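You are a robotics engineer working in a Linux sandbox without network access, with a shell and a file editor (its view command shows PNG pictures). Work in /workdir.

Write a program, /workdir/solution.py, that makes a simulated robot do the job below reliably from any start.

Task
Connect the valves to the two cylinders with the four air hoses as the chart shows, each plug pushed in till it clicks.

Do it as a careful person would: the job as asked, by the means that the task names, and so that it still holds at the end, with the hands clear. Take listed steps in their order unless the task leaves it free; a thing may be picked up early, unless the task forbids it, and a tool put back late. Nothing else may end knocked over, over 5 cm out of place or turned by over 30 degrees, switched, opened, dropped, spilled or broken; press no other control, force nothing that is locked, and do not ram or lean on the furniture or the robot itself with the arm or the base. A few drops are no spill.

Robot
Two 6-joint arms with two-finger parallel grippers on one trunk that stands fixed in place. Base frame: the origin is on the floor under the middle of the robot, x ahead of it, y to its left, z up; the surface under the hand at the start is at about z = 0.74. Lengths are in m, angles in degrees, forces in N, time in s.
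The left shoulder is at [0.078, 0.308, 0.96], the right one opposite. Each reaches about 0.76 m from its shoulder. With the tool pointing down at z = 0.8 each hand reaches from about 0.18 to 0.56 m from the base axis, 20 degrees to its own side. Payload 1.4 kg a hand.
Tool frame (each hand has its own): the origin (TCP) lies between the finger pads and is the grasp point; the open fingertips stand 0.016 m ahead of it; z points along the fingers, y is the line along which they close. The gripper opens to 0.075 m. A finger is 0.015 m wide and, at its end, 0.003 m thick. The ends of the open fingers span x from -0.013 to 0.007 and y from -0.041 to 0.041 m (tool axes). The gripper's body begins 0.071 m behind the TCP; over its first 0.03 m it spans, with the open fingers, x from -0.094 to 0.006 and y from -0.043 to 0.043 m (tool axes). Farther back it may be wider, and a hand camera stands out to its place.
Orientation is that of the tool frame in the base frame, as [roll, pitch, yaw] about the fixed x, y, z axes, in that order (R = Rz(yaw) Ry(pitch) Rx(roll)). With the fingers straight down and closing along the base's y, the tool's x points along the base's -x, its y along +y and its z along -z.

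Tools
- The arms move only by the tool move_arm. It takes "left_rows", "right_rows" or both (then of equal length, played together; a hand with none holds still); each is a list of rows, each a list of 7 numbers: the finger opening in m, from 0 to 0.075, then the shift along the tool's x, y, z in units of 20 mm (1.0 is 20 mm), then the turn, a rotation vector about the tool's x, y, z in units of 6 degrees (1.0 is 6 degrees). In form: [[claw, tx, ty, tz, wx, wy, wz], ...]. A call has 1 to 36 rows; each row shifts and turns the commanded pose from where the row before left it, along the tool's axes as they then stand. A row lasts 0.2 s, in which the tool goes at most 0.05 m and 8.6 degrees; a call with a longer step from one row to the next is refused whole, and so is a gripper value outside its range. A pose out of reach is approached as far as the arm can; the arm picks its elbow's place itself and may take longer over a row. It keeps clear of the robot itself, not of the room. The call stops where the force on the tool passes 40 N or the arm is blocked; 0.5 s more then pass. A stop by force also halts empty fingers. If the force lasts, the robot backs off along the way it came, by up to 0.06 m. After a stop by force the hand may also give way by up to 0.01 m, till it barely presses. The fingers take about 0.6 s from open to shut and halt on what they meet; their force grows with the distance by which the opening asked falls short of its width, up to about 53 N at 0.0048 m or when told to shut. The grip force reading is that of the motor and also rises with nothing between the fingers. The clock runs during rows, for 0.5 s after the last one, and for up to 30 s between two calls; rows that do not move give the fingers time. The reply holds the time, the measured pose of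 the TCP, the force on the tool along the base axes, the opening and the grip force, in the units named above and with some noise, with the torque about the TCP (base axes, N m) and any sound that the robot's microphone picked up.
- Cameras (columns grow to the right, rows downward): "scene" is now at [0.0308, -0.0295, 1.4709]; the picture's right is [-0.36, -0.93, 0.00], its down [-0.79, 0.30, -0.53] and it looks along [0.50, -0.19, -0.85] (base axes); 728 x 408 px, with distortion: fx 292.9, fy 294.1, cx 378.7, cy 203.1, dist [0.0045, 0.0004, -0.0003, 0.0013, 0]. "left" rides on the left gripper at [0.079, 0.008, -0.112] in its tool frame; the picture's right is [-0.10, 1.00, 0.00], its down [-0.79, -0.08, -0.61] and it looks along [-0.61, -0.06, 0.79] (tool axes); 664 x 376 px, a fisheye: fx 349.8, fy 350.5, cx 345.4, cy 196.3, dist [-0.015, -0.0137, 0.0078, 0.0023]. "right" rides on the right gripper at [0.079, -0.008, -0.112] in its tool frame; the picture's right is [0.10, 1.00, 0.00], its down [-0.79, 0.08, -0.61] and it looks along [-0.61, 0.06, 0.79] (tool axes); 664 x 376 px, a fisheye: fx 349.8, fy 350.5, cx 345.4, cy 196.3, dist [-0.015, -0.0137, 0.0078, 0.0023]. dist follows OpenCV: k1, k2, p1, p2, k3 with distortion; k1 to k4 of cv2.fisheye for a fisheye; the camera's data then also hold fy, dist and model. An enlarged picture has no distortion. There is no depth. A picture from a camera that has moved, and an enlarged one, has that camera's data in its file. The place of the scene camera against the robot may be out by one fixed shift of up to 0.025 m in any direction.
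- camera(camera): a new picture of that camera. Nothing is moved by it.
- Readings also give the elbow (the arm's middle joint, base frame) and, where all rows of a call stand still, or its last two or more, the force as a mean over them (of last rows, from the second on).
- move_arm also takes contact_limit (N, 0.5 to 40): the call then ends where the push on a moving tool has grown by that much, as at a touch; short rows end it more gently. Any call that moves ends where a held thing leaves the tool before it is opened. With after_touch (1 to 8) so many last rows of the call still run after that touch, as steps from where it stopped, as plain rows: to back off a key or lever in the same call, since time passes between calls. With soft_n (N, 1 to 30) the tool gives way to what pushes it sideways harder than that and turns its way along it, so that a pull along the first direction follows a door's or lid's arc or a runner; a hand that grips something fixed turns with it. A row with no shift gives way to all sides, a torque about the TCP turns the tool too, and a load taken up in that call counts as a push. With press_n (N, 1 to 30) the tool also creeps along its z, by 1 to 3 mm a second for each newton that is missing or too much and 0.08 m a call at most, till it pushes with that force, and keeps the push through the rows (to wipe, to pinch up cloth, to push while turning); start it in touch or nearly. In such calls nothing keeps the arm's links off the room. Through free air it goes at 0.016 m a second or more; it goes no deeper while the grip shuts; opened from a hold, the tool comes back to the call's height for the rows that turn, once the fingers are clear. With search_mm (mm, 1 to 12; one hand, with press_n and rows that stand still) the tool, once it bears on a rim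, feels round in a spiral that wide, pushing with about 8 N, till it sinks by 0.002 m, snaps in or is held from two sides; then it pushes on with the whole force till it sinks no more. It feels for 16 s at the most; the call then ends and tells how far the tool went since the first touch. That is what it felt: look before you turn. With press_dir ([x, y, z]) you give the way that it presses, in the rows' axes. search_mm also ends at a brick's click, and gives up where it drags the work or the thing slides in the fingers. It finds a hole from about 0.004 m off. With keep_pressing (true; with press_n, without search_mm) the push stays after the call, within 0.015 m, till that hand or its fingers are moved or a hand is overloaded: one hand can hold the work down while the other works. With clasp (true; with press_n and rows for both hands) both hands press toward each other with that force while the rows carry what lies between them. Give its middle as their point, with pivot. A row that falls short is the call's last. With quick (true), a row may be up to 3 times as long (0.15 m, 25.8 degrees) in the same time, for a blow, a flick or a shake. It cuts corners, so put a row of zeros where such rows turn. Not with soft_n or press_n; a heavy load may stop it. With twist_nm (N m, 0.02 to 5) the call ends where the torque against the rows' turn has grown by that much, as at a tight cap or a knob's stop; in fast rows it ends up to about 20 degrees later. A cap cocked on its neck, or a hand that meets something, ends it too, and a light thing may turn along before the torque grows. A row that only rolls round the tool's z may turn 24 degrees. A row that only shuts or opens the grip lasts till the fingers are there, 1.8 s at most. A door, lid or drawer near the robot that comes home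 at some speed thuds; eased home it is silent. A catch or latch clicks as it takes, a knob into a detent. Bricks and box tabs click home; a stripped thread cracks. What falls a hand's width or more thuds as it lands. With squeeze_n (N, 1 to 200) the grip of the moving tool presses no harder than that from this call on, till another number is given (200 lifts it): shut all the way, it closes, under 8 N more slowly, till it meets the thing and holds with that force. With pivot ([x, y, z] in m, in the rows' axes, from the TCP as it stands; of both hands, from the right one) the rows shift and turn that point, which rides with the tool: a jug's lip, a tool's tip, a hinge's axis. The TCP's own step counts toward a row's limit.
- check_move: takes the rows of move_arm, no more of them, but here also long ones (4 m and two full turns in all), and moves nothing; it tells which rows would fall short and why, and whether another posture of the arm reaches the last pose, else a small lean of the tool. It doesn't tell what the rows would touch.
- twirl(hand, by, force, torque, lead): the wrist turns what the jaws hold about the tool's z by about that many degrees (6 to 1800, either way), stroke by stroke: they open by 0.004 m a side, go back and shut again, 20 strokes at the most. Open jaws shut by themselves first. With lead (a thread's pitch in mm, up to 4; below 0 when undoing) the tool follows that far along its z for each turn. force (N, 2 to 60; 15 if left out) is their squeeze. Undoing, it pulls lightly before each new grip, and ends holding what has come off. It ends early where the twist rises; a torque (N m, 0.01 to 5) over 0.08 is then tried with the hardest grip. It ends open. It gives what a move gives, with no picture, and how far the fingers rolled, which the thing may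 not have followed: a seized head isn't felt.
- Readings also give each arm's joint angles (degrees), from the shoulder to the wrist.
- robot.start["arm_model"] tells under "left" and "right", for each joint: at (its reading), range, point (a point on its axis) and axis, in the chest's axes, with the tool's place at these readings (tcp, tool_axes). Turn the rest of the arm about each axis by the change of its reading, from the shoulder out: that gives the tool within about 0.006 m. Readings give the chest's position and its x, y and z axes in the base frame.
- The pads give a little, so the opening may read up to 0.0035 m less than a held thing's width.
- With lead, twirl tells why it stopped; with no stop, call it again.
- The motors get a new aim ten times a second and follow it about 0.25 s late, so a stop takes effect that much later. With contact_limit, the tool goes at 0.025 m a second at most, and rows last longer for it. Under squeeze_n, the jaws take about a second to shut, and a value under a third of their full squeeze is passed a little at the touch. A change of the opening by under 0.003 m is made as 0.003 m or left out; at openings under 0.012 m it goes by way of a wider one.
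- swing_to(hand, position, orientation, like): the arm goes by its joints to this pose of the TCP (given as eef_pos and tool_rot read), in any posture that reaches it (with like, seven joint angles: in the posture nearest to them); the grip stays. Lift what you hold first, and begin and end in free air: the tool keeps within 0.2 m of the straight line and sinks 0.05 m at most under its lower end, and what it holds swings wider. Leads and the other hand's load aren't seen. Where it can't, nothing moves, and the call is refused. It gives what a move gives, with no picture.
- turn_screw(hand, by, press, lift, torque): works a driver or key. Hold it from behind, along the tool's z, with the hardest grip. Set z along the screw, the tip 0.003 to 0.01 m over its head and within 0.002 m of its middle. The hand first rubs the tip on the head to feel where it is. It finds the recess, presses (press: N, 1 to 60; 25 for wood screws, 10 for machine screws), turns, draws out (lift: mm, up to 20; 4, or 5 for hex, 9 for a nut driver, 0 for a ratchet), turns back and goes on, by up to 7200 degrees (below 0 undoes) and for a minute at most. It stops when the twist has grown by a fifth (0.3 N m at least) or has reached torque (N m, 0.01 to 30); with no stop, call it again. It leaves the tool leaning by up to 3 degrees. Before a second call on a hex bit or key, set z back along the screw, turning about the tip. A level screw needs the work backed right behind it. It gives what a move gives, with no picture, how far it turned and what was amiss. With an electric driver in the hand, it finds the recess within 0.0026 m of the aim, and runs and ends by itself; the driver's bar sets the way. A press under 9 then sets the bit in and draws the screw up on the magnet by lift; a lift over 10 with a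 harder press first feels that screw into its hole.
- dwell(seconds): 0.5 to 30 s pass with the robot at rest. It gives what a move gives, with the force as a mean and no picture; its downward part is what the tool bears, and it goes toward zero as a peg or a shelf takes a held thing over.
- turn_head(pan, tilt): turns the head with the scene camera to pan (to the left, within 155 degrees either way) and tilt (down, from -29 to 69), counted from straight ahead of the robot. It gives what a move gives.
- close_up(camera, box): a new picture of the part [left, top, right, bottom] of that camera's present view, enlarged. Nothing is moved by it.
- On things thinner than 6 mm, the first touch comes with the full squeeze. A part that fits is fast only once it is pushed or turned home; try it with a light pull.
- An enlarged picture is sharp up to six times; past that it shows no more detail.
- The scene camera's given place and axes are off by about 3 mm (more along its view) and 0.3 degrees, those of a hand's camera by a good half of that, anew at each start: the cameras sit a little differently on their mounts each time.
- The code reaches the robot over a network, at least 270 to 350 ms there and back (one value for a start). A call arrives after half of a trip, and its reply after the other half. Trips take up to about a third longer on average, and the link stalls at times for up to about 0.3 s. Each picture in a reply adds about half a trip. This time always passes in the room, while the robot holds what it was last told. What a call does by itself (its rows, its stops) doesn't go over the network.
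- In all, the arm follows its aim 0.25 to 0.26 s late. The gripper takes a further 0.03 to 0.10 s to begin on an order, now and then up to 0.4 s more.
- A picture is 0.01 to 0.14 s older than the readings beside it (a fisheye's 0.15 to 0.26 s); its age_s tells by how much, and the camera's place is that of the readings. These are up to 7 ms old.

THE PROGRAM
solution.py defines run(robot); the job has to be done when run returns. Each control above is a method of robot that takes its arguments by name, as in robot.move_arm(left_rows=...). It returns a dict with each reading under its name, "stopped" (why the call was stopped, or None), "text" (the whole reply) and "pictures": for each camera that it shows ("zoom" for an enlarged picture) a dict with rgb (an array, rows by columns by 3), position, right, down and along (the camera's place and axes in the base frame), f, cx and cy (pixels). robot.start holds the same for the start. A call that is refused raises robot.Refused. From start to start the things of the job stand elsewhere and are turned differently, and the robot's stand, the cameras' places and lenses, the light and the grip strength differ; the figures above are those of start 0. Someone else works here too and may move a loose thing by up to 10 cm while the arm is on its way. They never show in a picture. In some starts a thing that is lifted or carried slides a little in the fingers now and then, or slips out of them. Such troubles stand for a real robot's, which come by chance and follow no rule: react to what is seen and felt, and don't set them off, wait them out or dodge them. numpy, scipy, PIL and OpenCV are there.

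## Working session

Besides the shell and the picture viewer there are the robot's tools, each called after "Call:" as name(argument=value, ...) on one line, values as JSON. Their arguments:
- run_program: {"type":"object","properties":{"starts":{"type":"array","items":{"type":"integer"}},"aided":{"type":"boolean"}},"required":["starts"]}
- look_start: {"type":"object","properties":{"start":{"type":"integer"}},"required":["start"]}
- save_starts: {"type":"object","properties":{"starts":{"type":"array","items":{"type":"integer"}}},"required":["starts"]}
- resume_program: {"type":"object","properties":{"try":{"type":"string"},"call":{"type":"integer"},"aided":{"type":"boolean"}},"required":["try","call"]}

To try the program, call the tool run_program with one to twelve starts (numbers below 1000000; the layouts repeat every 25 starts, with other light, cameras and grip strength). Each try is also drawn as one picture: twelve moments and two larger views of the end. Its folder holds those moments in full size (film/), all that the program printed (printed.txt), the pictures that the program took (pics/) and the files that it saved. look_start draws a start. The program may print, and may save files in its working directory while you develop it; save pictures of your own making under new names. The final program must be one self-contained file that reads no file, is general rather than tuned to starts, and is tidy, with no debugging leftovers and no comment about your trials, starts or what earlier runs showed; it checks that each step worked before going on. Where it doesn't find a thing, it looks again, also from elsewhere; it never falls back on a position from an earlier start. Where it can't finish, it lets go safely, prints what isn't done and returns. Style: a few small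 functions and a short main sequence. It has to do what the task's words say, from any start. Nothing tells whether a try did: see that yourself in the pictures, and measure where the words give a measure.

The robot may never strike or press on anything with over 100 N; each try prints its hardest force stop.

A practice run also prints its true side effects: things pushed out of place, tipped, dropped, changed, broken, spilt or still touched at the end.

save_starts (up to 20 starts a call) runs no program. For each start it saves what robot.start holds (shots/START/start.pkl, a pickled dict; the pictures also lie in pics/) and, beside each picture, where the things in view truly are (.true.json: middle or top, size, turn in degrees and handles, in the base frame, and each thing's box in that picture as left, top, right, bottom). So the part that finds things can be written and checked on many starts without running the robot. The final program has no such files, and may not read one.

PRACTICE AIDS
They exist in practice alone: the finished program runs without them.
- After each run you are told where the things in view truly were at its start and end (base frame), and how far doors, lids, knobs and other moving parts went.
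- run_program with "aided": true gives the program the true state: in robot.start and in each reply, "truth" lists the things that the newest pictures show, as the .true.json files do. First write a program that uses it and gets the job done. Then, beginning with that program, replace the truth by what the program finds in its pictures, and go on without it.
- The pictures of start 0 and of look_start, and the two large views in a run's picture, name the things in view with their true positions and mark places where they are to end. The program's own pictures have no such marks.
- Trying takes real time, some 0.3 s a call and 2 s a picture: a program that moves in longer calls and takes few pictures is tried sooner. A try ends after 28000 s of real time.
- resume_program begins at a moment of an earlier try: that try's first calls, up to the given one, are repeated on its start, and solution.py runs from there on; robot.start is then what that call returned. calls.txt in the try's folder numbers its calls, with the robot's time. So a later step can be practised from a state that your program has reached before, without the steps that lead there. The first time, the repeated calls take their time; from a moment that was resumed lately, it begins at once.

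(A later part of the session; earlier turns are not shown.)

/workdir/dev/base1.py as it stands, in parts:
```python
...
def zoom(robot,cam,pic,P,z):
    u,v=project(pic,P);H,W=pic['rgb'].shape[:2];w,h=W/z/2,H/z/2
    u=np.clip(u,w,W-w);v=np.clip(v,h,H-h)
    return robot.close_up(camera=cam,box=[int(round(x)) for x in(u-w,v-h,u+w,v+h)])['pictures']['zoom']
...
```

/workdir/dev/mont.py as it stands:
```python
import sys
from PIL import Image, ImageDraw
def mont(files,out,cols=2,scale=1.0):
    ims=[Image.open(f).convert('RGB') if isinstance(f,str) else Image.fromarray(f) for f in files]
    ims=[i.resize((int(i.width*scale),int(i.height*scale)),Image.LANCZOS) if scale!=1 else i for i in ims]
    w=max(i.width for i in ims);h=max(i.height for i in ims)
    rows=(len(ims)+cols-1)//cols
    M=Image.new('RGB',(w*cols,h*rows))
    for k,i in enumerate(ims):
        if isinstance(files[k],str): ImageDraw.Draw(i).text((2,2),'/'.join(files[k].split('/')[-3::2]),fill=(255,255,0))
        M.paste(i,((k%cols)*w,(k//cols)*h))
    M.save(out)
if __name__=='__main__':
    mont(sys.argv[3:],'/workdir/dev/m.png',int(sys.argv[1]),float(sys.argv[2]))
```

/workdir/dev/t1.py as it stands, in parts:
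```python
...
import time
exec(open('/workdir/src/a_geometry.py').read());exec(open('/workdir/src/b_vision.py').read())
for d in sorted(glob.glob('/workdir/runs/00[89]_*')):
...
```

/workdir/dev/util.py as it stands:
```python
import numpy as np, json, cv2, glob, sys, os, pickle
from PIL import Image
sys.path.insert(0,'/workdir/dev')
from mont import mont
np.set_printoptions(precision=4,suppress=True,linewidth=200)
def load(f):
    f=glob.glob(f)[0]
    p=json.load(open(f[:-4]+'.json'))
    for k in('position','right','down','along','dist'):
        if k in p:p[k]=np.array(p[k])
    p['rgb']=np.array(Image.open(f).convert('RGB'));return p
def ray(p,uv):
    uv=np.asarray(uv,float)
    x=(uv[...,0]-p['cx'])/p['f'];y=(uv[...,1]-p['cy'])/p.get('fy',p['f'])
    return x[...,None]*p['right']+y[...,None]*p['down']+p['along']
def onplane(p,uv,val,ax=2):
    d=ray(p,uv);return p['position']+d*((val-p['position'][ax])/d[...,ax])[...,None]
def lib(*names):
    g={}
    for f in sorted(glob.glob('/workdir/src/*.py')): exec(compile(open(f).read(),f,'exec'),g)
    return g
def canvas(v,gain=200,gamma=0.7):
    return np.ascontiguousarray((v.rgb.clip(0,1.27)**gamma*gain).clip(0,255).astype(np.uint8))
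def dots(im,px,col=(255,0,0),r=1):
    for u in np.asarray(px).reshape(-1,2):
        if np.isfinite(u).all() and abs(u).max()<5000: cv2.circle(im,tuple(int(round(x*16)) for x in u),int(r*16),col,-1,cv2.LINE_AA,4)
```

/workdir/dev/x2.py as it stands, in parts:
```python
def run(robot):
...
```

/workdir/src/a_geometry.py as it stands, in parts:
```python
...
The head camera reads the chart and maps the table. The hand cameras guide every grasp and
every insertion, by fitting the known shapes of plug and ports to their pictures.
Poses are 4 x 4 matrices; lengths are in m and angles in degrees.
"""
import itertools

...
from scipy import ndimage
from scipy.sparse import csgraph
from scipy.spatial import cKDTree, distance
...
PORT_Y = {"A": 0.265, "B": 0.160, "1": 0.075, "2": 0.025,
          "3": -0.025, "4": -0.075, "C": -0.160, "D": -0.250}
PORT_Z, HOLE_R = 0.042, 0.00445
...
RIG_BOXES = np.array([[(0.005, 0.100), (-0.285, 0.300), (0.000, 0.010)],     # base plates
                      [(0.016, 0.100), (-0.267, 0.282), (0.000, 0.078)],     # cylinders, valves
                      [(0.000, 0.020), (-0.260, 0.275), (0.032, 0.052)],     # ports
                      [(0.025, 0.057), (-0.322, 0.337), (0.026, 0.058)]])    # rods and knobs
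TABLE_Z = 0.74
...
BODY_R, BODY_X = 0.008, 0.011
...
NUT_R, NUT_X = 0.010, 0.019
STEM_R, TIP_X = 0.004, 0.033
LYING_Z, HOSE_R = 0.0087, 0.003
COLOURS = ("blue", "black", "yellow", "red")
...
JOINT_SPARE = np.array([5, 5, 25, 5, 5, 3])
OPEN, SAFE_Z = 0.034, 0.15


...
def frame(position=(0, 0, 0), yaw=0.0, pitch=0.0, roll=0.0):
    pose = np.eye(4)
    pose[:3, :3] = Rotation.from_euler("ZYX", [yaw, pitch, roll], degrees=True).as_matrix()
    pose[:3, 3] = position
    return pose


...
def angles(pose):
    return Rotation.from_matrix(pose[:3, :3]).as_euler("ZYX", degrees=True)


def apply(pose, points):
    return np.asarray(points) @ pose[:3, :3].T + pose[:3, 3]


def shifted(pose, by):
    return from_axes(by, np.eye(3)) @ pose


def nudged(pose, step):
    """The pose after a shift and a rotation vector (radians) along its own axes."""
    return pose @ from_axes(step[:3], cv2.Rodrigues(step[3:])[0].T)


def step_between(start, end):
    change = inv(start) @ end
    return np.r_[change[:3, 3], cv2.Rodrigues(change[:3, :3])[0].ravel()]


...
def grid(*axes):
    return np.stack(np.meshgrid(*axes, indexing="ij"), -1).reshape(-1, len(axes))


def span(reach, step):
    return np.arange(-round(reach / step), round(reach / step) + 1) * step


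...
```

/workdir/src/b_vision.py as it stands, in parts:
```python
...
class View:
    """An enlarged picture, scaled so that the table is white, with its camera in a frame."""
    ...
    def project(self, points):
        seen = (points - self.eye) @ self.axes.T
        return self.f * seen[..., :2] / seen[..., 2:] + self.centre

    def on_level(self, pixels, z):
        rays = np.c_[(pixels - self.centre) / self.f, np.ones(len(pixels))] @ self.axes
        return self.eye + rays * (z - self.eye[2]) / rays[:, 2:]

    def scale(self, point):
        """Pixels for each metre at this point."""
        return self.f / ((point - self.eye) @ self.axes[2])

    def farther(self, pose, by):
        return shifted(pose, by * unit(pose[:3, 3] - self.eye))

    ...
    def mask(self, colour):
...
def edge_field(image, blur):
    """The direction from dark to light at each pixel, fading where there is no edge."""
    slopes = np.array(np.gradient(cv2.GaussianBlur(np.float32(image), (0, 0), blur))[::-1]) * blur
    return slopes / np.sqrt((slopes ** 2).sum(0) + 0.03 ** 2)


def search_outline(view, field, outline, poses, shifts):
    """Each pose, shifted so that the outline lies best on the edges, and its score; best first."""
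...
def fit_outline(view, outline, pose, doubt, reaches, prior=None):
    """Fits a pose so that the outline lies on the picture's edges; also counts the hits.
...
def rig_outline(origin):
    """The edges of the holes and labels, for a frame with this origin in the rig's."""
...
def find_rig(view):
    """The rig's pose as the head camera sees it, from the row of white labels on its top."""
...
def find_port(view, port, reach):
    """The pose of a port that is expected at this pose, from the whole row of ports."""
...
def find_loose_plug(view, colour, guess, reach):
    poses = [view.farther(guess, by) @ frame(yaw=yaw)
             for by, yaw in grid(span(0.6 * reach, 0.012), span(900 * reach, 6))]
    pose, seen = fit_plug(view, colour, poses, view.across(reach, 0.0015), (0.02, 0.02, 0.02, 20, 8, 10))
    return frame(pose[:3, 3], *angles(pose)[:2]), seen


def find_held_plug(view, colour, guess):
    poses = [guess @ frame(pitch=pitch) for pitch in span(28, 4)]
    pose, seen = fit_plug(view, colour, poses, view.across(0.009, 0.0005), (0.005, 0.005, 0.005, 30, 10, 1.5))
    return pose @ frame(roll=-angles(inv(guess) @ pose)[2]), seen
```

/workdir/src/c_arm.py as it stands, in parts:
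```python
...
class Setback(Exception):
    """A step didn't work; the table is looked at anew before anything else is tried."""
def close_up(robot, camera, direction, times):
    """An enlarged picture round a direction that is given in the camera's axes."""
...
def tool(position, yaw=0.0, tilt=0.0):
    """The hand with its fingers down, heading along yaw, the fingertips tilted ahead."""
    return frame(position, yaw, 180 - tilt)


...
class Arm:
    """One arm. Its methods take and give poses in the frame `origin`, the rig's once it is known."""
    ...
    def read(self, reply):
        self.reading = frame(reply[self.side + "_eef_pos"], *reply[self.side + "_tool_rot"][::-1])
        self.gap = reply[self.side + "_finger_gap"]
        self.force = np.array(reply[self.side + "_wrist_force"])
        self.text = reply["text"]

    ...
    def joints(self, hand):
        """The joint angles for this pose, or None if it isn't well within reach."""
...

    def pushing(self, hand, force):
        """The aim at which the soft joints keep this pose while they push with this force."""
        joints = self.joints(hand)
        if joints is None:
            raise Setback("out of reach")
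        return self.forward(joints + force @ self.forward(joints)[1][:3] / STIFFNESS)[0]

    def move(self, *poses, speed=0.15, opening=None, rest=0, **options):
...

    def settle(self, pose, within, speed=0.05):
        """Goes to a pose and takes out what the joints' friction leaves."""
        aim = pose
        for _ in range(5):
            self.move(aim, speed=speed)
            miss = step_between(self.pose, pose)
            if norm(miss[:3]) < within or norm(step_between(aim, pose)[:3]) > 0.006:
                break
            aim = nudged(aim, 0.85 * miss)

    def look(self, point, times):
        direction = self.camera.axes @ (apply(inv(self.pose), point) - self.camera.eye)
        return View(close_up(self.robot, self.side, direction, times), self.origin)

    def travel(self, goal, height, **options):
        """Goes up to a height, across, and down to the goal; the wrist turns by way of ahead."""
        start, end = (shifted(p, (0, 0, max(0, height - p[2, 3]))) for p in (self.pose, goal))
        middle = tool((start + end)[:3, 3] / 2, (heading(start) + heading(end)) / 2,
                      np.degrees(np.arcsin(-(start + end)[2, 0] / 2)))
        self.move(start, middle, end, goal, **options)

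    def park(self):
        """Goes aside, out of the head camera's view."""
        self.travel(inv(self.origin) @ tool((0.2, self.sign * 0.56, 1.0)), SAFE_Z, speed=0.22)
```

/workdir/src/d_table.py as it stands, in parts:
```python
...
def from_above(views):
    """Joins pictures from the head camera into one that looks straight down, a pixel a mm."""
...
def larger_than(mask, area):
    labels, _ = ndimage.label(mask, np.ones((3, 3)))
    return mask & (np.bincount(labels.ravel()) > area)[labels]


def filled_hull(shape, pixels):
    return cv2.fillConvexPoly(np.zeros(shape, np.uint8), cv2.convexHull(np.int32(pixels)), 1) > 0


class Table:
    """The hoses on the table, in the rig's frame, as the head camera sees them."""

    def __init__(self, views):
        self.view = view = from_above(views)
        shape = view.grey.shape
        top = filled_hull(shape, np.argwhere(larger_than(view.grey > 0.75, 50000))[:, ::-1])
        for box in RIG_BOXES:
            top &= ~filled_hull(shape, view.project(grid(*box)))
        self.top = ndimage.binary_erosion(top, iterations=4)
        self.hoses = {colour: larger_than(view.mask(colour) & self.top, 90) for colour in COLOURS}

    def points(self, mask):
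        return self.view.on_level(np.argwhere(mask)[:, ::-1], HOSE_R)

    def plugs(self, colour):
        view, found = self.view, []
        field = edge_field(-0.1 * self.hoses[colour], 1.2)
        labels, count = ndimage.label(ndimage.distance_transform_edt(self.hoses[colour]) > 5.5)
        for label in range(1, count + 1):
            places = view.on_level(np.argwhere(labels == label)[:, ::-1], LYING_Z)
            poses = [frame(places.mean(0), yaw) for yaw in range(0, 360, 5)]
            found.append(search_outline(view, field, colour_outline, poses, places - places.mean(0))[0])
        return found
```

View /workdir/dev/m.png

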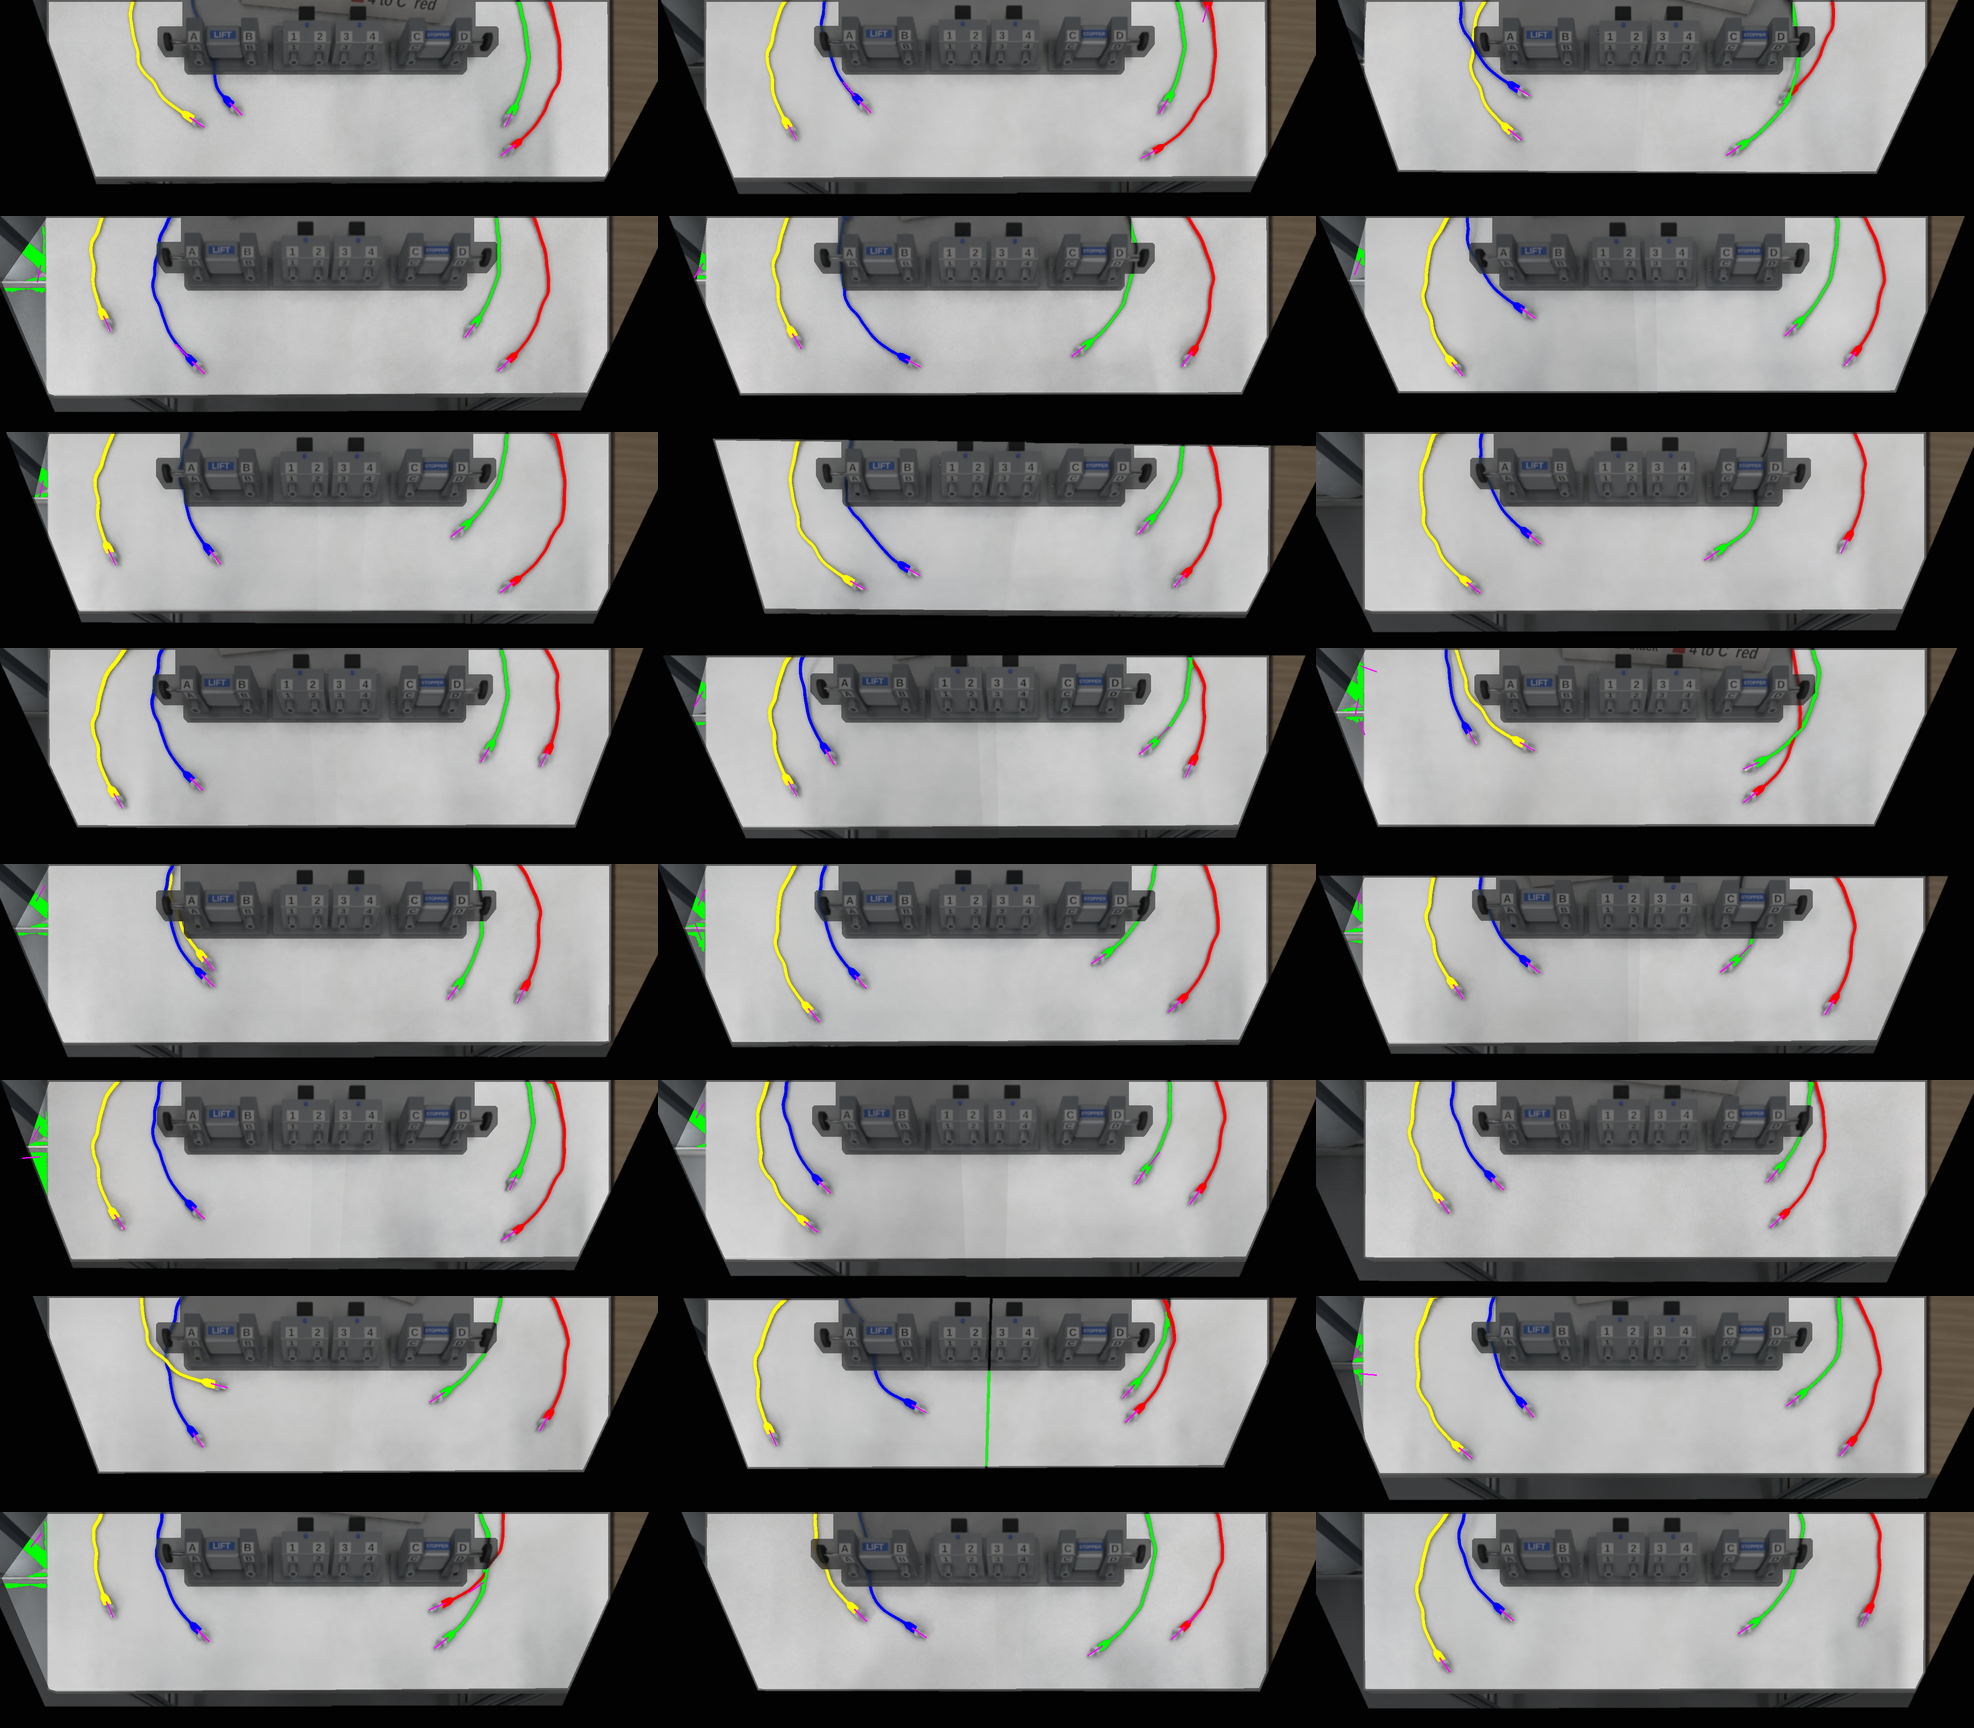

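```bash
cd /workdir && cat >> src/b_vision.py <<'EOF'
# ---------------------------------------------------------------- seeing the chart

def read_chart(view):
    """The two ports of each colour, from the eight lines that leave the chart's row of ports."""
    paper = cv2.morphologyEx(np.uint8(view.grey > 0.75), cv2.MORPH_CLOSE, np.ones((1, 15)))
    inks = np.select([view.mask(colour) for colour in COLOURS], [1, 2, 3, 4]) * paper
    height, width = inks.shape
    columns, votes = np.arange(width), collections.Counter()
    for row, slope in grid(np.arange(0, height, 3), span(0.24, 0.02)):
        line = inks[np.clip(row + slope * (columns - width / 2), 0, height - 1).astype(int), columns]
        runs = tuple(run[0] for run in np.split(line, np.flatnonzero(np.diff(line)) + 1)
                     if run[0] and len(run) > 2)
        if len(runs) == 8 and len(set(runs[2:6])) == len(set(runs[:2] + runs[6:])) == 4:
            votes[runs] += 1
    if not votes:
        return None
    runs = votes.most_common(1)[0][0]
    return {colour: [port for port, ink in zip(PORT_Y, runs) if COLOURS[ink - 1] == colour]
            for colour in COLOURS}


EOF
cd dev; cat > t8.py <<'EOF'
from util import *
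import time
g=lib();globals().update(g)
import collections
class C(collections.Counter):
    def most_common(s,n): print(dict((''.join(map(str,k)),v) for k,v in s.items()),end=' ');return super().most_common(n)
class M: Counter=C
g['collections']=M
ims=[]
for d in sorted(glob.glob('/workdir/runs/00[89]_*'),key=lambda d:int(d.split('start')[1])):
    f=sorted(glob.glob(d+'/pics/*zoom.png'));t=time.time()
    print(d[-2:],read_chart(View(load(f[5]))),round(time.time()-t,1))
EOF
sed -i 's/^import itertools/import collections\nimport itertools/' ../src/a_geometry.py; python3 t8.py | cut -c1-150
```

```text
{'12123443': 67} t0 {'blue': ['A', '1'], 'black': ['B', '2'], 'yellow': ['3', 'D'], 'red': ['4', 'C']} 0.2
{'12123443': 64} t1 {'blue': ['A', '1'], 'black': ['B', '2'], 'yellow': ['3', 'D'], 'red': ['4', 'C']} 0.2
{'12123443': 71} t2 {'blue': ['A', '1'], 'black': ['B', '2'], 'yellow': ['3', 'D'], 'red': ['4', 'C']} 0.2
{'12123443': 53} t3 {'blue': ['A', '1'], 'black': ['B', '2'], 'yellow': ['3', 'D'], 'red': ['4', 'C']} 0.2
{'12123443': 70} t4 {'blue': ['A', '1'], 'black': ['B', '2'], 'yellow': ['3', 'D'], 'red': ['4', 'C']} 0.2
{'12123443': 71} t5 {'blue': ['A', '1'], 'black': ['B', '2'], 'yellow': ['3', 'D'], 'red': ['4', 'C']} 0.2
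{'12123443': 62} t6 {'blue': ['A', '1'], 'black': ['B', '2'], 'yellow': ['3', 'D'], 'red': ['4', 'C']} 0.2
{'12123443': 78} t7 {'blue': ['A', '1'], 'black': ['B', '2'], 'yellow': ['3', 'D'], 'red': ['4', 'C']} 0.2
{'12123443': 59} t8 {'blue': ['A', '1'], 'black': ['B', '2'], 'yellow': ['3', 'D'], 'red': ['4', 'C']} 0.2
{'12123443': 71} t9 {'blue': ['A', '1'], 'black': ['B', '2'], 'yellow': ['3', 'D'], 'red': ['4', 'C']} 0.2
{'12123443': 72} 10 {'blue': ['A', '1'], 'black': ['B', '2'], 'yellow': ['3', 'D'], 'red': ['4', 'C']} 0.2
{'12123443': 69} 11 {'blue': ['A', '1'], 'black': ['B', '2'], 'yellow': ['3', 'D'], 'red': ['4', 'C']} 0.2
{'12123443': 54} 12 {'blue': ['A', '1'], 'black': ['B', '2'], 'yellow': ['3', 'D'], 'red': ['4', 'C']} 0.2
{'12123443': 71} 13 {'blue': ['A', '1'], 'black': ['B', '2'], 'yellow': ['3', 'D'], 'red': ['4', 'C']} 0.2
{'12123443': 74} 14 {'blue': ['A', '1'], 'black': ['B', '2'], 'yellow': ['3', 'D'], 'red': ['4', 'C']} 0.2
{'12123443': 65} 15 {'blue': ['A', '1'], 'black': ['B', '2'], 'yellow': ['3', 'D'], 'red': ['4', 'C']} 0.2
{'12123443': 64} 16 {'blue': ['A', '1'], 'black': ['B', '2'], 'yellow': ['3', 'D'], 'red': ['4', 'C']} 0.2
{'12123443': 57} 17 {'blue': ['A', '1'], 'black': ['B', '2'], 'yellow': ['3', 'D'], 'red': ['4', 'C']} 0.2
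{'12123443': 61} 18 {'blue': ['A', '1'], 'black': ['B', '2'], 'yellow': ['3', 'D'], 'red': ['4', 'C']} 0.2
{'12123443': 79} 19 {'blue': ['A', '1'], 'black': ['B', '2'], 'yellow': ['3', 'D'], 'red': ['4', 'C']} 0.2
{'12123443': 54} 20 {'blue': ['A', '1'], 'black': ['B', '2'], 'yellow': ['3', 'D'], 'red': ['4', 'C']} 0.2
{'12123443': 60} 22 {'blue': ['A', '1'], 'black': ['B', '2'], 'yellow': ['3', 'D'], 'red': ['4', 'C']} 0.2
{'12123443': 68} 23 {'blue': ['A', '1'], 'black': ['B', '2'], 'yellow': ['3', 'D'], 'red': ['4', 'C']} 0.2
{'12123443': 55} 24 {'blue': ['A', '1'], 'black': ['B', '2'], 'yellow': ['3', 'D'], 'red': ['4', 'C']} 0.2
```

```bash
cd /workdir && python3 - <<'EOF'
s=open('src/d_table.py').read()
i=s.index('class Table')
s=s[:i]+'''class Table:
    """The hoses on the table, in the rig's frame, as the head camera sees them."""

    def __init__(self, views):
        self.view = view = from_above(views)
        shape = view.grey.shape
        white = ndimage.binary_opening(view.grey > 0.7, iterations=8)
        top = filled_hull(shape, np.argwhere(larger_than(white, 15000))[:, ::-1])
        for box in RIG_BOXES:
            top &= ~filled_hull(shape, view.project(grid(*box)))
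        top = ndimage.binary_erosion(top, iterations=4)
        self.hoses = {colour: larger_than(view.mask(colour) & top, 90) for colour in COLOURS}
        self.plugs = {colour: self.find_plugs(self.hoses[colour]) for colour in COLOURS}

    def find_plugs(self, mask):
        """The poses of the plugs that lie loose."""
        view, plugs = self.view, []
        field = edge_field(-0.1 * mask, 1.2)
        labels, count = ndimage.label(ndimage.distance_transform_edt(mask) > 5.5)
        for label in range(1, count + 1):
            places = self.points(labels == label, LYING_Z)
            poses = [frame(places.mean(0), yaw) for yaw in range(0, 360, 5)]
            pose, score = search_outline(view, field, colour_outline, poses, places - places.mean(0))[0]
            seated = view.project(np.array([(-NUT_X, y, PORT_Z) for y in PORT_Y.values()]))
            if score > 0.47 and norm(seated - view.project(pose[:3, 3]), axis=1).min() > 12:
                plugs.append(pose)
        return plugs

    def points(self, mask, height=HOSE_R):
        return self.view.on_level(np.argwhere(mask)[:, ::-1], height)

    def room(self, colour):
        """A function that tells how far some points are from all hoses and plugs of other colours."""
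        metal = grid(np.arange(BODY_X, TIP_X, 0.002), span(BODY_R, 0.002), [0])
        others = [other for other in COLOURS if other != colour]
        taken = [self.points(self.hoses[other]) for other in others]
        taken += [apply(plug, metal) for other in others for plug in self.plugs[other]]
        tree = cKDTree(np.vstack(taken)[:, :2])
        return lambda points: tree.query(points[:, :2])[0].min()

    def trace(self, colour, start):
        """Points along a hose, from near this start to the farthest bit that can be seen."""
        points = self.points(self.hoses[colour])
        if not len(points):
            raise Setback(f"the {colour} hose is not in sight")
        cells = np.unique(np.round(points / 0.004), axis=0) * 0.004
        nodes = np.array([points[near].mean(0) for near in cKDTree(points).query_ball_point(cells, 0.01)])
        apart = distance.cdist(nodes, nodes)
        costs = np.where(apart < 0.04, apart * np.maximum(1, apart / 0.008) + 1e-6, 0)
        far, before = csgraph.dijkstra(costs, indices=norm(nodes - start, axis=1).argmin(),
                                       return_predecessors=True)
        path = [np.nan_to_num(far, posinf=-1).argmax()]
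        while before[path[-1]] >= 0:
            path.append(before[path[-1]])
        return nodes[path[::-1]]


'''
open('src/d_table.py','w').write(s)
s=open('src/c_arm.py').read()
s=s.replace('''    def pushing(''','''    def reaches(self, hand):
        clear_of_trunk = apply(self.origin @ hand, self.camera.eye)[0] > 0.18
        return clear_of_trunk and self.joints(hand) is not None

    def pushing(''')
open('src/c_arm.py','w').write(s)
EOF
cat > src/e_handling.py <<'EOF'
# ---------------------------------------------------------------- handling a plug

# Grips: the hand's pose in the plug's frame. Only the first one can push a plug in.
GRIP = tool((-0.008, 0, 0.012), 0, 25)
OTHER_GRIPS = [tool((0.002, 0, 0.012), 180, 15), tool((0.002, 0, 0.012), 180, 27),
               tool((0.000, 0, 0.012), 180, 0), tool((-0.008, 0, 0.012), 0, 10)]
TIP = frame((TIP_X, 0, 0))
FINGER_PRINTS = grid(span(0.009, 0.003), [-0.020, -0.015, -0.010, 0.010, 0.015, 0.020], [0])


def require(condition, otherwise):
    if not condition:
        raise Setback(otherwise)


def raised(pose, height):
    return shifted(pose, (0, 0, height))


def port_pose(name):
    return frame((0, PORT_Y[name], PORT_Z))


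def pick_plug(arm, colour, plug, grip, opening):
    arm.travel(raised(plug @ grip, 0.04), SAFE_Z, opening=OPEN)
    for times, reach, height in ((3, 0.03, 0.015), (4, 0.008, 0.004)):
        plug, hits = find_loose_plug(arm.look(plug[:3, 3], times), colour, plug, reach)
        log("  loose", show(plug), round(hits))  #D
        require(hits > 65, f"the {colour} plug is not where it was")
        yaw, pitch, _ = angles(plug)
        hand = frame(plug[:3, 3], yaw, np.clip(pitch, -5, 12)) @ grip
        arm.move(raised(hand, height), speed=0.06, opening=opening)
    arm.move(shifted(hand, raised(hand, height)[:3, 3] - arm.pose[:3, 3]), speed=0.04)
    log("  down", show(inv(hand @ inv(grip)) @ arm.pose @ inv(grip)), arm.force)  #D
    require(arm.pose[2, 3] - hand[2, 3] < 0.006, "the fingers stand on something")
    arm.move(opening=0, rest=1)
    log("  gap", arm.gap)  #D
    require(0.013 < arm.gap < 0.016, f"the fingers didn't close on the {colour} plug's body")


def pick_hose(arm, hand):
    arm.travel(raised(hand, 0.02), SAFE_Z, opening=OPEN)
    arm.move(hand, speed=0.03)
    arm.move(opening=0, rest=1)
    log("  hose gap", arm.gap, arm.force)  #D
    require(0.002 < arm.gap < 0.008, "the fingers didn't close on the hose")


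def carry(arm, hand):
    """Draws the hose along, low over the table; stops if it catches."""
    arm.travel(hand, CARRY_Z, contact_limit=SNAG_N)


def set_down(arm):
    """Lowers the hand to the table and opens it."""
    arm.move(raised(arm.pose, LYING_Z + 0.009 - arm.pose[2, 3]), speed=0.04)
    log("  set down", arm.force)  #D
    arm.move(opening=OPEN, rest=1)


def see_tip(arm, colour, tip):
    """Where the held plug's tip is in the hand's frame, and the view that showed it."""
    plug = arm.pose @ tip @ inv(TIP)
    view = arm.look(apply(plug, (0.03, 0, 0.005)), 3.6)
    plug, hits = find_held_plug(view, colour, plug)
    log("  held", show(GRIP @ inv(arm.pose) @ plug), round(hits), arm.gap)  #D
    require(hits > 65, f"the {colour} plug can't be seen in the fingers")
    return inv(arm.pose) @ plug @ TIP, view


def creep(arm, port, tip, depths, lead):
    """Advances the tip along the port's axis. lead, which offsets the joints' friction, is learnt."""
    for depth in depths:
        goal = port @ frame((depth, 0, 0)) @ inv(tip)
        arm.move(nudged(goal, lead), speed=0.04)
        log("    creep", depth, show(inv(port) @ arm.pose @ tip), (lead[:3] * 1000).round(1))  #D
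        lead = lead + 0.5 * step_between(arm.pose, goal)
    return lead


def push(arm, aim, force):
    """Builds up a push along the ports and eases it off again; tells whether it clicked."""
    shares = (0.25, 0.5, 0.75, 1, 1, 1, 1, 1, 0.75, 0.5, 0.25, 0)
    arm.move(*[arm.pushing(aim, np.array([force * share, 0, 0])) for share in shares],
             speed=0.1, soft_n=30)
    return bool(re.search("heard:.*(snap|click)", arm.text))


def plug_in(arm, colour, name):
    """Lines the held plug up with a port, pushes it till it clicks and tries it with a light pull."""
    expected, tip = port_pose(name), inv(GRIP) @ TIP
    outline = rig_outline(expected[:3, 3])
    carry(arm, expected @ frame((-0.04, 0, 0.025)) @ inv(tip))
    port, hits = find_port(arm.look(expected[:3, 3], 1.3), expected, 0.022)
    log("  port", name, show(inv(expected) @ port), round(hits))  #D
    require(hits > 120, f"port {name} can't be seen")
    tip, _ = see_tip(arm, colour, tip)
    for force in (24, 27, 30):
        lead = creep(arm, port, tip, (-0.024, -0.019, -0.015, -0.011), np.zeros(6))
        port, hits = fit_outline(arm.look(port[:3, 3], 1.3), outline, port, (0.003,) * 3 + (0.5,) * 3,
                                 (0.005, 0.004, 0.003, 0.002, 0.001))
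        log("  port", name, show(inv(expected) @ port), round(hits))  #D
        tip, view = see_tip(arm, colour, tip)
        port, hits = fit_outline(view, outline, port, (0.0005,) * 3 + (0.1,) * 3, (0.002, 0.001, 0.0005))
        log("  port", name, show(inv(expected) @ port), round(hits))  #D
        lead = creep(arm, port, tip, (-0.008, -0.005, -0.002), lead)

        def aim(depth, sideways=0.0, up=0.0):
            return nudged(port @ frame((depth, sideways, up)) @ inv(tip), lead)

        def depth():
            return (inv(port) @ arm.pose @ tip)[0, 3]

        arm.move(aim(0.010), speed=0.015)
        touch = depth()
        log("  touch", show(inv(port) @ arm.pose @ tip), arm.force)  #D
        clicked = push(arm, aim(0.018), 13)
        log("  13 N", show(inv(port) @ arm.pose @ tip), arm.force, clicked)  #D
        if not clicked and depth() > min(touch + 0.005, 0.010):
            clicked = push(arm, aim(0.018), force)
            log("  push", force, show(inv(port) @ arm.pose @ tip), arm.force, clicked)  #D
        if clicked:
            home = depth()
            arm.move(arm.pushing(aim(home), np.array([-PULL_N, 0, 0])), speed=0.04)
            log("  pull", show(inv(port) @ arm.pose @ tip), arm.force)  #D
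            if depth() > home - 0.012:
                arm.move(aim(home - 0.002), speed=0.04)
                arm.move(opening=0.028, rest=1)
                arm.move(shifted(arm.pose, (-0.01, 0, 0.04)), speed=0.06)
                return
        arm.look(apply(arm.pose @ tip, (0, 0, 0.005)), 3.6)  #D
        arm.move(arm.pushing(aim(-0.015), np.array([-PULL_N, 0, 0])), speed=0.04)
    raise Setback(f"the {colour} plug didn't click into port {name}")


EOF
cat > src/f_job.py <<'EOF'
# ---------------------------------------------------------------- the job

# Points on the fingers, the gripper's body and the camera, in the hand's frame.
HAND_SHAPE = np.vstack(
    [grid(np.linspace(-0.006 - 0.7 * back, 0.007, 5), np.array([-1, 0, 1]) * (0.019 + 0.25 * back), [0.014 - back])
     for back in np.arange(0, 0.085, 0.01)]
    + [grid(np.linspace(-0.094, 0.006, 6), span(0.043, 0.0215), [-0.071]),
       grid([0.065, 0.095], span(0.025, 0.025), [-0.10, -0.13])])


def clear_of_rig(hand):
    points = apply(hand, HAND_SHAPE)[:, None]
    outside = np.maximum(RIG_BOXES[..., 0] - points, points - RIG_BOXES[..., 1]).clip(0)
    return norm(outside, axis=2).min() > 0.002


class Job:
    def __init__(self, robot):
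        self.robot = robot
        self.arms = [Arm(robot, "left"), Arm(robot, "right")]
        self.rig = np.eye(4)        # as the head camera sees it
        self.head = None
        self.chart = {}
        self.plugged = set()

    def turn_head(self, pan, tilt):
        self.robot.turn_head(pan=pan, tilt=tilt)
        self.head = self.robot.camera(camera="scene")["pictures"]["scene"]

    def look(self, point, width):
        """A view from the head that is so wide at this point."""
        whole = View(self.head, self.rig)
        times = whole.grey.shape[1] / (width * whole.scale(np.array(point)))
        return View(close_up(self.robot, "scene", whole.axes @ (point - whole.eye), times), self.rig)

    def survey(self):
        """Finds the rig and reads the chart; then each hand finds the rig for itself."""
        for arm in self.arms:
            arm.park()
        for pan, tilt in ((0, 55), (8, 50), (-8, 50)):
            self.turn_head(pan, tilt)
            self.rig = np.eye(4)
            self.rig, hits = find_rig(self.look((0.52, 0, TABLE_Z), 1.2))
            log("rig", show(self.rig), round(hits))  #D
            self.chart = read_chart(self.look((0.25, 0, 0.15), 0.75)) if hits > 300 else {}
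            if self.chart:
                break
        require(self.chart, "the rig or the chart can't be made out")
        for arm, name in zip(self.arms, "BC"):
            arm.origin, port = self.rig, port_pose(name)
            for back in (0.08, 0.11, 0.06):
                arm.travel(tool((-back, 0.9 * port[1, 3], SAFE_Z - 0.02), 0, 25), SAFE_Z)
                seen, hits = find_port(arm.look(port[:3, 3], 1.3), port, 0.045)
                log(arm.side, show(inv(port) @ seen), round(hits))  #D
                if hits > 300:
                    arm.origin = arm.origin @ frame(arm.pose[:3, 3] - apply(port @ inv(seen), arm.pose[:3, 3]))
                    break
            arm.park()
            require(hits > 300, f"the {arm.side} hand's camera can't make out the ports")

    def see_table(self):
        table = Table([self.look((-0.07, y, 0), 0.78) for y in (0.28, -0.28)])
        save_table(table)  #D
        return table

    def arms_for(self, port):
        """The arms that can plug into a port, the nearer one first."""
        hand = port_pose(port) @ inv(TIP) @ GRIP
        return sorted((arm for arm in self.arms if arm.reaches(shifted(hand, (0.02, 0, 0.01)))),
                      key=lambda arm: -arm.sign * (arm.origin @ hand)[1, 3])

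    def grips(self, plug, port, grips):
        """The arms and grips that can take a plug as it lies, the best first."""
        arms = self.arms_for(port)
        arms += [arm for arm in self.arms if arm not in arms]
        return ((arm, grip) for grip in grips for arm in arms if clear_of_rig(plug @ grip)
                and all(arm.reaches(raised(plug @ frame(yaw=yaw) @ grip, height))
                        for yaw, height in ((-8, 0), (8, 0), (0, SAFE_Z - 0.02))))

    def lay_out(self, arm, grip, room, port, y, side):
        """Lays the held end down in a free place near y, turned so that the next grip gets further.

        side is that toward which its hose trails: 1 for the left.
        """
        taker = self.arms_for(port)[0] if grip is GRIP else arm
        easiest = 45 if grip is GRIP else 120
        area = np.vstack([FINGER_PRINTS, [(-0.03, 0, 0), (0, 0, 0), (TIP_X, 0, 0)]])

        def cost(place):
            spare = min(room(apply(place, area)), 0.02)
            return norm(place[:2, 3] - (-0.165, y)) + abs(side * angles(place)[0] + easiest) / 1000 - 8 * spare

        places = [frame((x, y + dy, LYING_Z), -side * turn)
                  for x, dy, turn in grid(np.arange(-0.18, -0.07, 0.015), span(0.16, 0.02), range(15, 170, 10))]
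        place = next((place for place in sorted(places, key=cost) if arm.reaches(raised(place @ grip, 0.1))
                      and all(taker.reaches(place @ frame(yaw=yaw) @ GRIP) for yaw in (-20, 20))), None)
        require(place is not None, "there is no place to lay the plug")
        log("  lay", show(place), room(apply(place, area)))  #D
        carry(arm, raised(place @ grip, 0.02))
        set_down(arm)

    def fetch(self, table, colour, port, start, y, side):
        """Draws a plug that can't be gripped into the open by its hose."""
        path, room = table.trace(colour, start)[::-1], table.room(colour)
        along = np.r_[0, norm(np.diff(path, axis=0), axis=1).cumsum()]
        holds = []
        for length in np.arange(0.04, min(along[-1] - 0.01, 0.16), 0.01):
            ahead, here, behind = interp1d(along, path, axis=0)(length + span(0.01, 0.01))
            hold = frame(here, np.degrees(np.arctan2(*(ahead - behind)[1::-1])))
            holds.append((length - 10 * min(room(apply(hold, FINGER_PRINTS)), 0.012), length, hold))
        for _, length, hold in sorted(holds, key=lambda each: each[0]):
            to_plug = frame((min(length, 0.06), 0, LYING_Z - HOSE_R))
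            grips = [inv(to_plug) @ tool((0, 0, 0.010), yaw, 10) for yaw in (180, 0)]
            for arm, grip in self.grips(hold @ to_plug, port, grips):
                log("fetch", colour, arm.side, show(hold), length)  #D
                pick_hose(arm, hold @ to_plug @ grip)
                return self.lay_out(arm, grip, room, port, y, side)
        raise Setback(f"the {colour} hose can't be gripped")

    def advance(self, table, colour, side, by_hose):
        """One step with a hose that came from this side: lays an end out, or plugs it in."""
        first, second = sorted(self.chart[colour], key=lambda name: side * PORT_Y[name])
        points, plugs = table.points(table.hoses[colour]), table.plugs[colour]
        require(len(points), f"the {colour} hose is not in sight")
        if first in self.plugged:
            port, start, y, side = second, (-0.04, PORT_Y[first], 0), PORT_Y[second], -side
        else:
            trailing = np.array([1, 0.7 * side, 0])
            port, start, y = first, points[(points @ trailing).argmax()], 0
            plugs = sorted((plug for plug in plugs if plug[:3, 3] @ trailing < (points @ trailing).min() + 0.1),
                           key=lambda plug: plug[:3, 3] @ trailing)
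        arm, grip = next(self.grips(plugs[0], port, [GRIP, *OTHER_GRIPS]), (None, None)) if plugs else (None, None)
        if arm is None or by_hose:
            return self.fetch(table, colour, port, start, y, side)
        room = table.room(colour)
        log("pick", colour, arm.side, show(plugs[0]), "fwd" if grip is GRIP else show(grip), "for", port)  #D
        pick_plug(arm, colour, plugs[0], grip, OPEN if room(apply(plugs[0], FINGER_PRINTS)) > 0.003 else 0.025)
        if grip is not GRIP or arm not in self.arms_for(port):
            return self.lay_out(arm, grip, room, port, y, side)
        beyond = 0.12 if port == first else 0
        ways = (tool((x, PORT_Y[port] - side * beyond * share, CARRY_Z), 0, 25)
                for share in (1, 0.7, 0.4, 0) for x in ((-0.16, -0.14) if port == first else (-0.1,)))
        carry(arm, next(way for way in ways if arm.reaches(way)))
        plug_in(arm, colour, port)
        self.plugged.add(port)

    def clear_hands(self):
        for arm in self.arms:
            for _ in range(3):
                try:
                    if arm.opening == 0 and arm.gap > 0.002:
                        set_down(arm)
                    arm.park()
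                    break
                except Setback as setback:
                    print(setback)
                    arm.move(opening=OPEN, rest=1)

    def connect(self, colour, side):
        setbacks = 0
        for _ in range(12):
            try:
                self.advance(self.see_table(), colour, side, by_hose=setbacks % 3 == 2)
                setbacks = 0
            except Setback as setback:
                print(f"{colour} hose: {setback}")
                setbacks += 1
            self.clear_hands()
            if self.plugged >= set(self.chart[colour]) or setbacks > 3:
                return

    def order(self):
        """The hoses and their sides: the right ones first, and of each side the one that goes farther."""
        table = self.see_table()
        sides = {colour: 1 if table.points(table.hoses[colour])[:, 1].sum() > 0 else -1 for colour in self.chart}
        return sorted(sides.items(), key=lambda hose: (hose[1], hose[1] * sum(map(PORT_Y.get, self.chart[hose[0]]))))


def run(robot):
    robot = Counted(robot)  #D
    job = Job(robot)
    try:
        job.survey()
        for colour, side in job.order():
            job.connect(colour, side)
    except Setback as setback:
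        print(setback)
    job.see_table()  #D
    empty = [port for port in PORT_Y if port not in job.plugged]
    print(f"Not done: no hose in port {', '.join(empty)}." if empty else "All eight plugs clicked in.")
EOF
cat > src/z_debug.py <<'EOF'


np.set_printoptions(precision=4,suppress=True,linewidth=200)
CALLS=[0]
def show(p): return f"{(p[:3,3]*1000).round(1)} {angles(p).round(1)}"
def log(*a):
    import builtins
    with open('log.txt','a') as f: builtins.print(f'{CALLS[0]:3d}',*a,file=f)
def print(*a):
    import builtins
    log('!!',*a);builtins.print(CALLS[0],*a)
class Counted:
    def __init__(s,r): s.r=r;s.start=r.start;s.Refused=r.Refused
    def __getattr__(s,n):
        def f(**k):
            CALLS[0]+=1
            r=getattr(s.r,n)(**k)
            odd=[l for l in r['text'].split('\n') if not l.startswith(('left','right','chest','head','t:','stops so far'))]
            if odd and n=='move_arm': log('     >>',odd,r['left_wrist_force'],r['right_wrist_force'])
            return r
        return f
def save_table(t):
    im=np.ascontiguousarray((t.view.rgb.clip(0,1.27)**0.7*200).astype(np.uint8))
    for c in COLOURS:
        cv2.drawContours(im,cv2.findContours(np.uint8(t.hoses[c]),cv2.RETR_LIST,cv2.CHAIN_APPROX_NONE)[0],-1,dict(blue=(0,255,255),black=(0,160,0),yellow=(255,255,0),red=(255,0,0))[c])
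        for p in t.plugs[c]:
            a,b=t.view.project(apply(p,[(0,0,0),(0.035,0,0)])).astype(int);cv2.line(im,a,b,(255,0,255),2)
    cv2.imwrite(f'table_{CALLS[0]:04d}.jpg',im[...,::-1])
def _rec(name):
    import pickle
    fn=globals()[name]
    def g(view,*a):
        r=fn(view,*a)
        d=dict(view.__dict__);d['rgb']=cv2.imencode('.png',(d['rgb']*128).clip(0,255).round().astype(np.uint8))[1];del d['grey']
        pickle.dump((d,a,r),open(f'rec_{CALLS[0]:04d}_{name}.pkl','wb'));return r
    globals()[name]=g
for _n in('find_loose_plug','find_held_plug','find_port'):_rec(_n)
EOF
cat > dev/build.sh <<'EOF'
#!/bin/bash
# build.sh [final] [extra file]
cd /workdir
if [ "$1" = final ]; then cat src/[a-y]*.py | grep -v '#D$' > solution.py; else cat src/*.py $1 > solution.py; fi
python3 -c "import runpy;runpy.run_path('solution.py')" && wc -l solution.py
EOF
chmod +x dev/build.sh
sed -i "s#'/workdir/src/\*.py'#'/workdir/src/[a-y]*.py'#" dev/util.py
python3 - <<'EOF'
s=open('/workdir/src/a_geometry.py').read()
s=s.replace("import itertools\n","import itertools\nimport re\n").replace("from scipy.sparse","from scipy.interpolate import interp1d\nfrom scipy.sparse")
s=s.replace("OPEN, SAFE_Z = 0.034, 0.15\n","OPEN, CARRY_Z, SAFE_Z = 0.034, 0.055, 0.14\nSNAG_N, PULL_N = 8, 4\n")
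open('/workdir/src/a_geometry.py','w').write(s)
s=open('/workdir/src/b_vision.py').read()
s=s.replace("    if not votes:\n        return None","    if not votes:\n        return {}")
open('/workdir/src/b_vision.py','w').write(s)
s=open('/workdir/src/c_arm.py').read()
i=s.index('    def settle');j=s.index('    def look')
s=s[:i]+s[j:]
s=s.replace('''        self.travel(inv(self.origin) @ tool((0.2, self.sign * 0.56, 1.0)), SAFE_Z, speed=0.22)''','''        aside = inv(self.origin) @ tool((0.2, self.sign * 0.56, 1.0))
        if norm(step_between(self.pose, aside)[:3]) > 0.02:
            self.travel(aside, SAFE_Z, speed=0.2, opening=max(self.opening, 0.025))''')
open('/workdir/src/c_arm.py','w').write(s)
EOF
dev/build.sh
```

```text
938 solution.py
```

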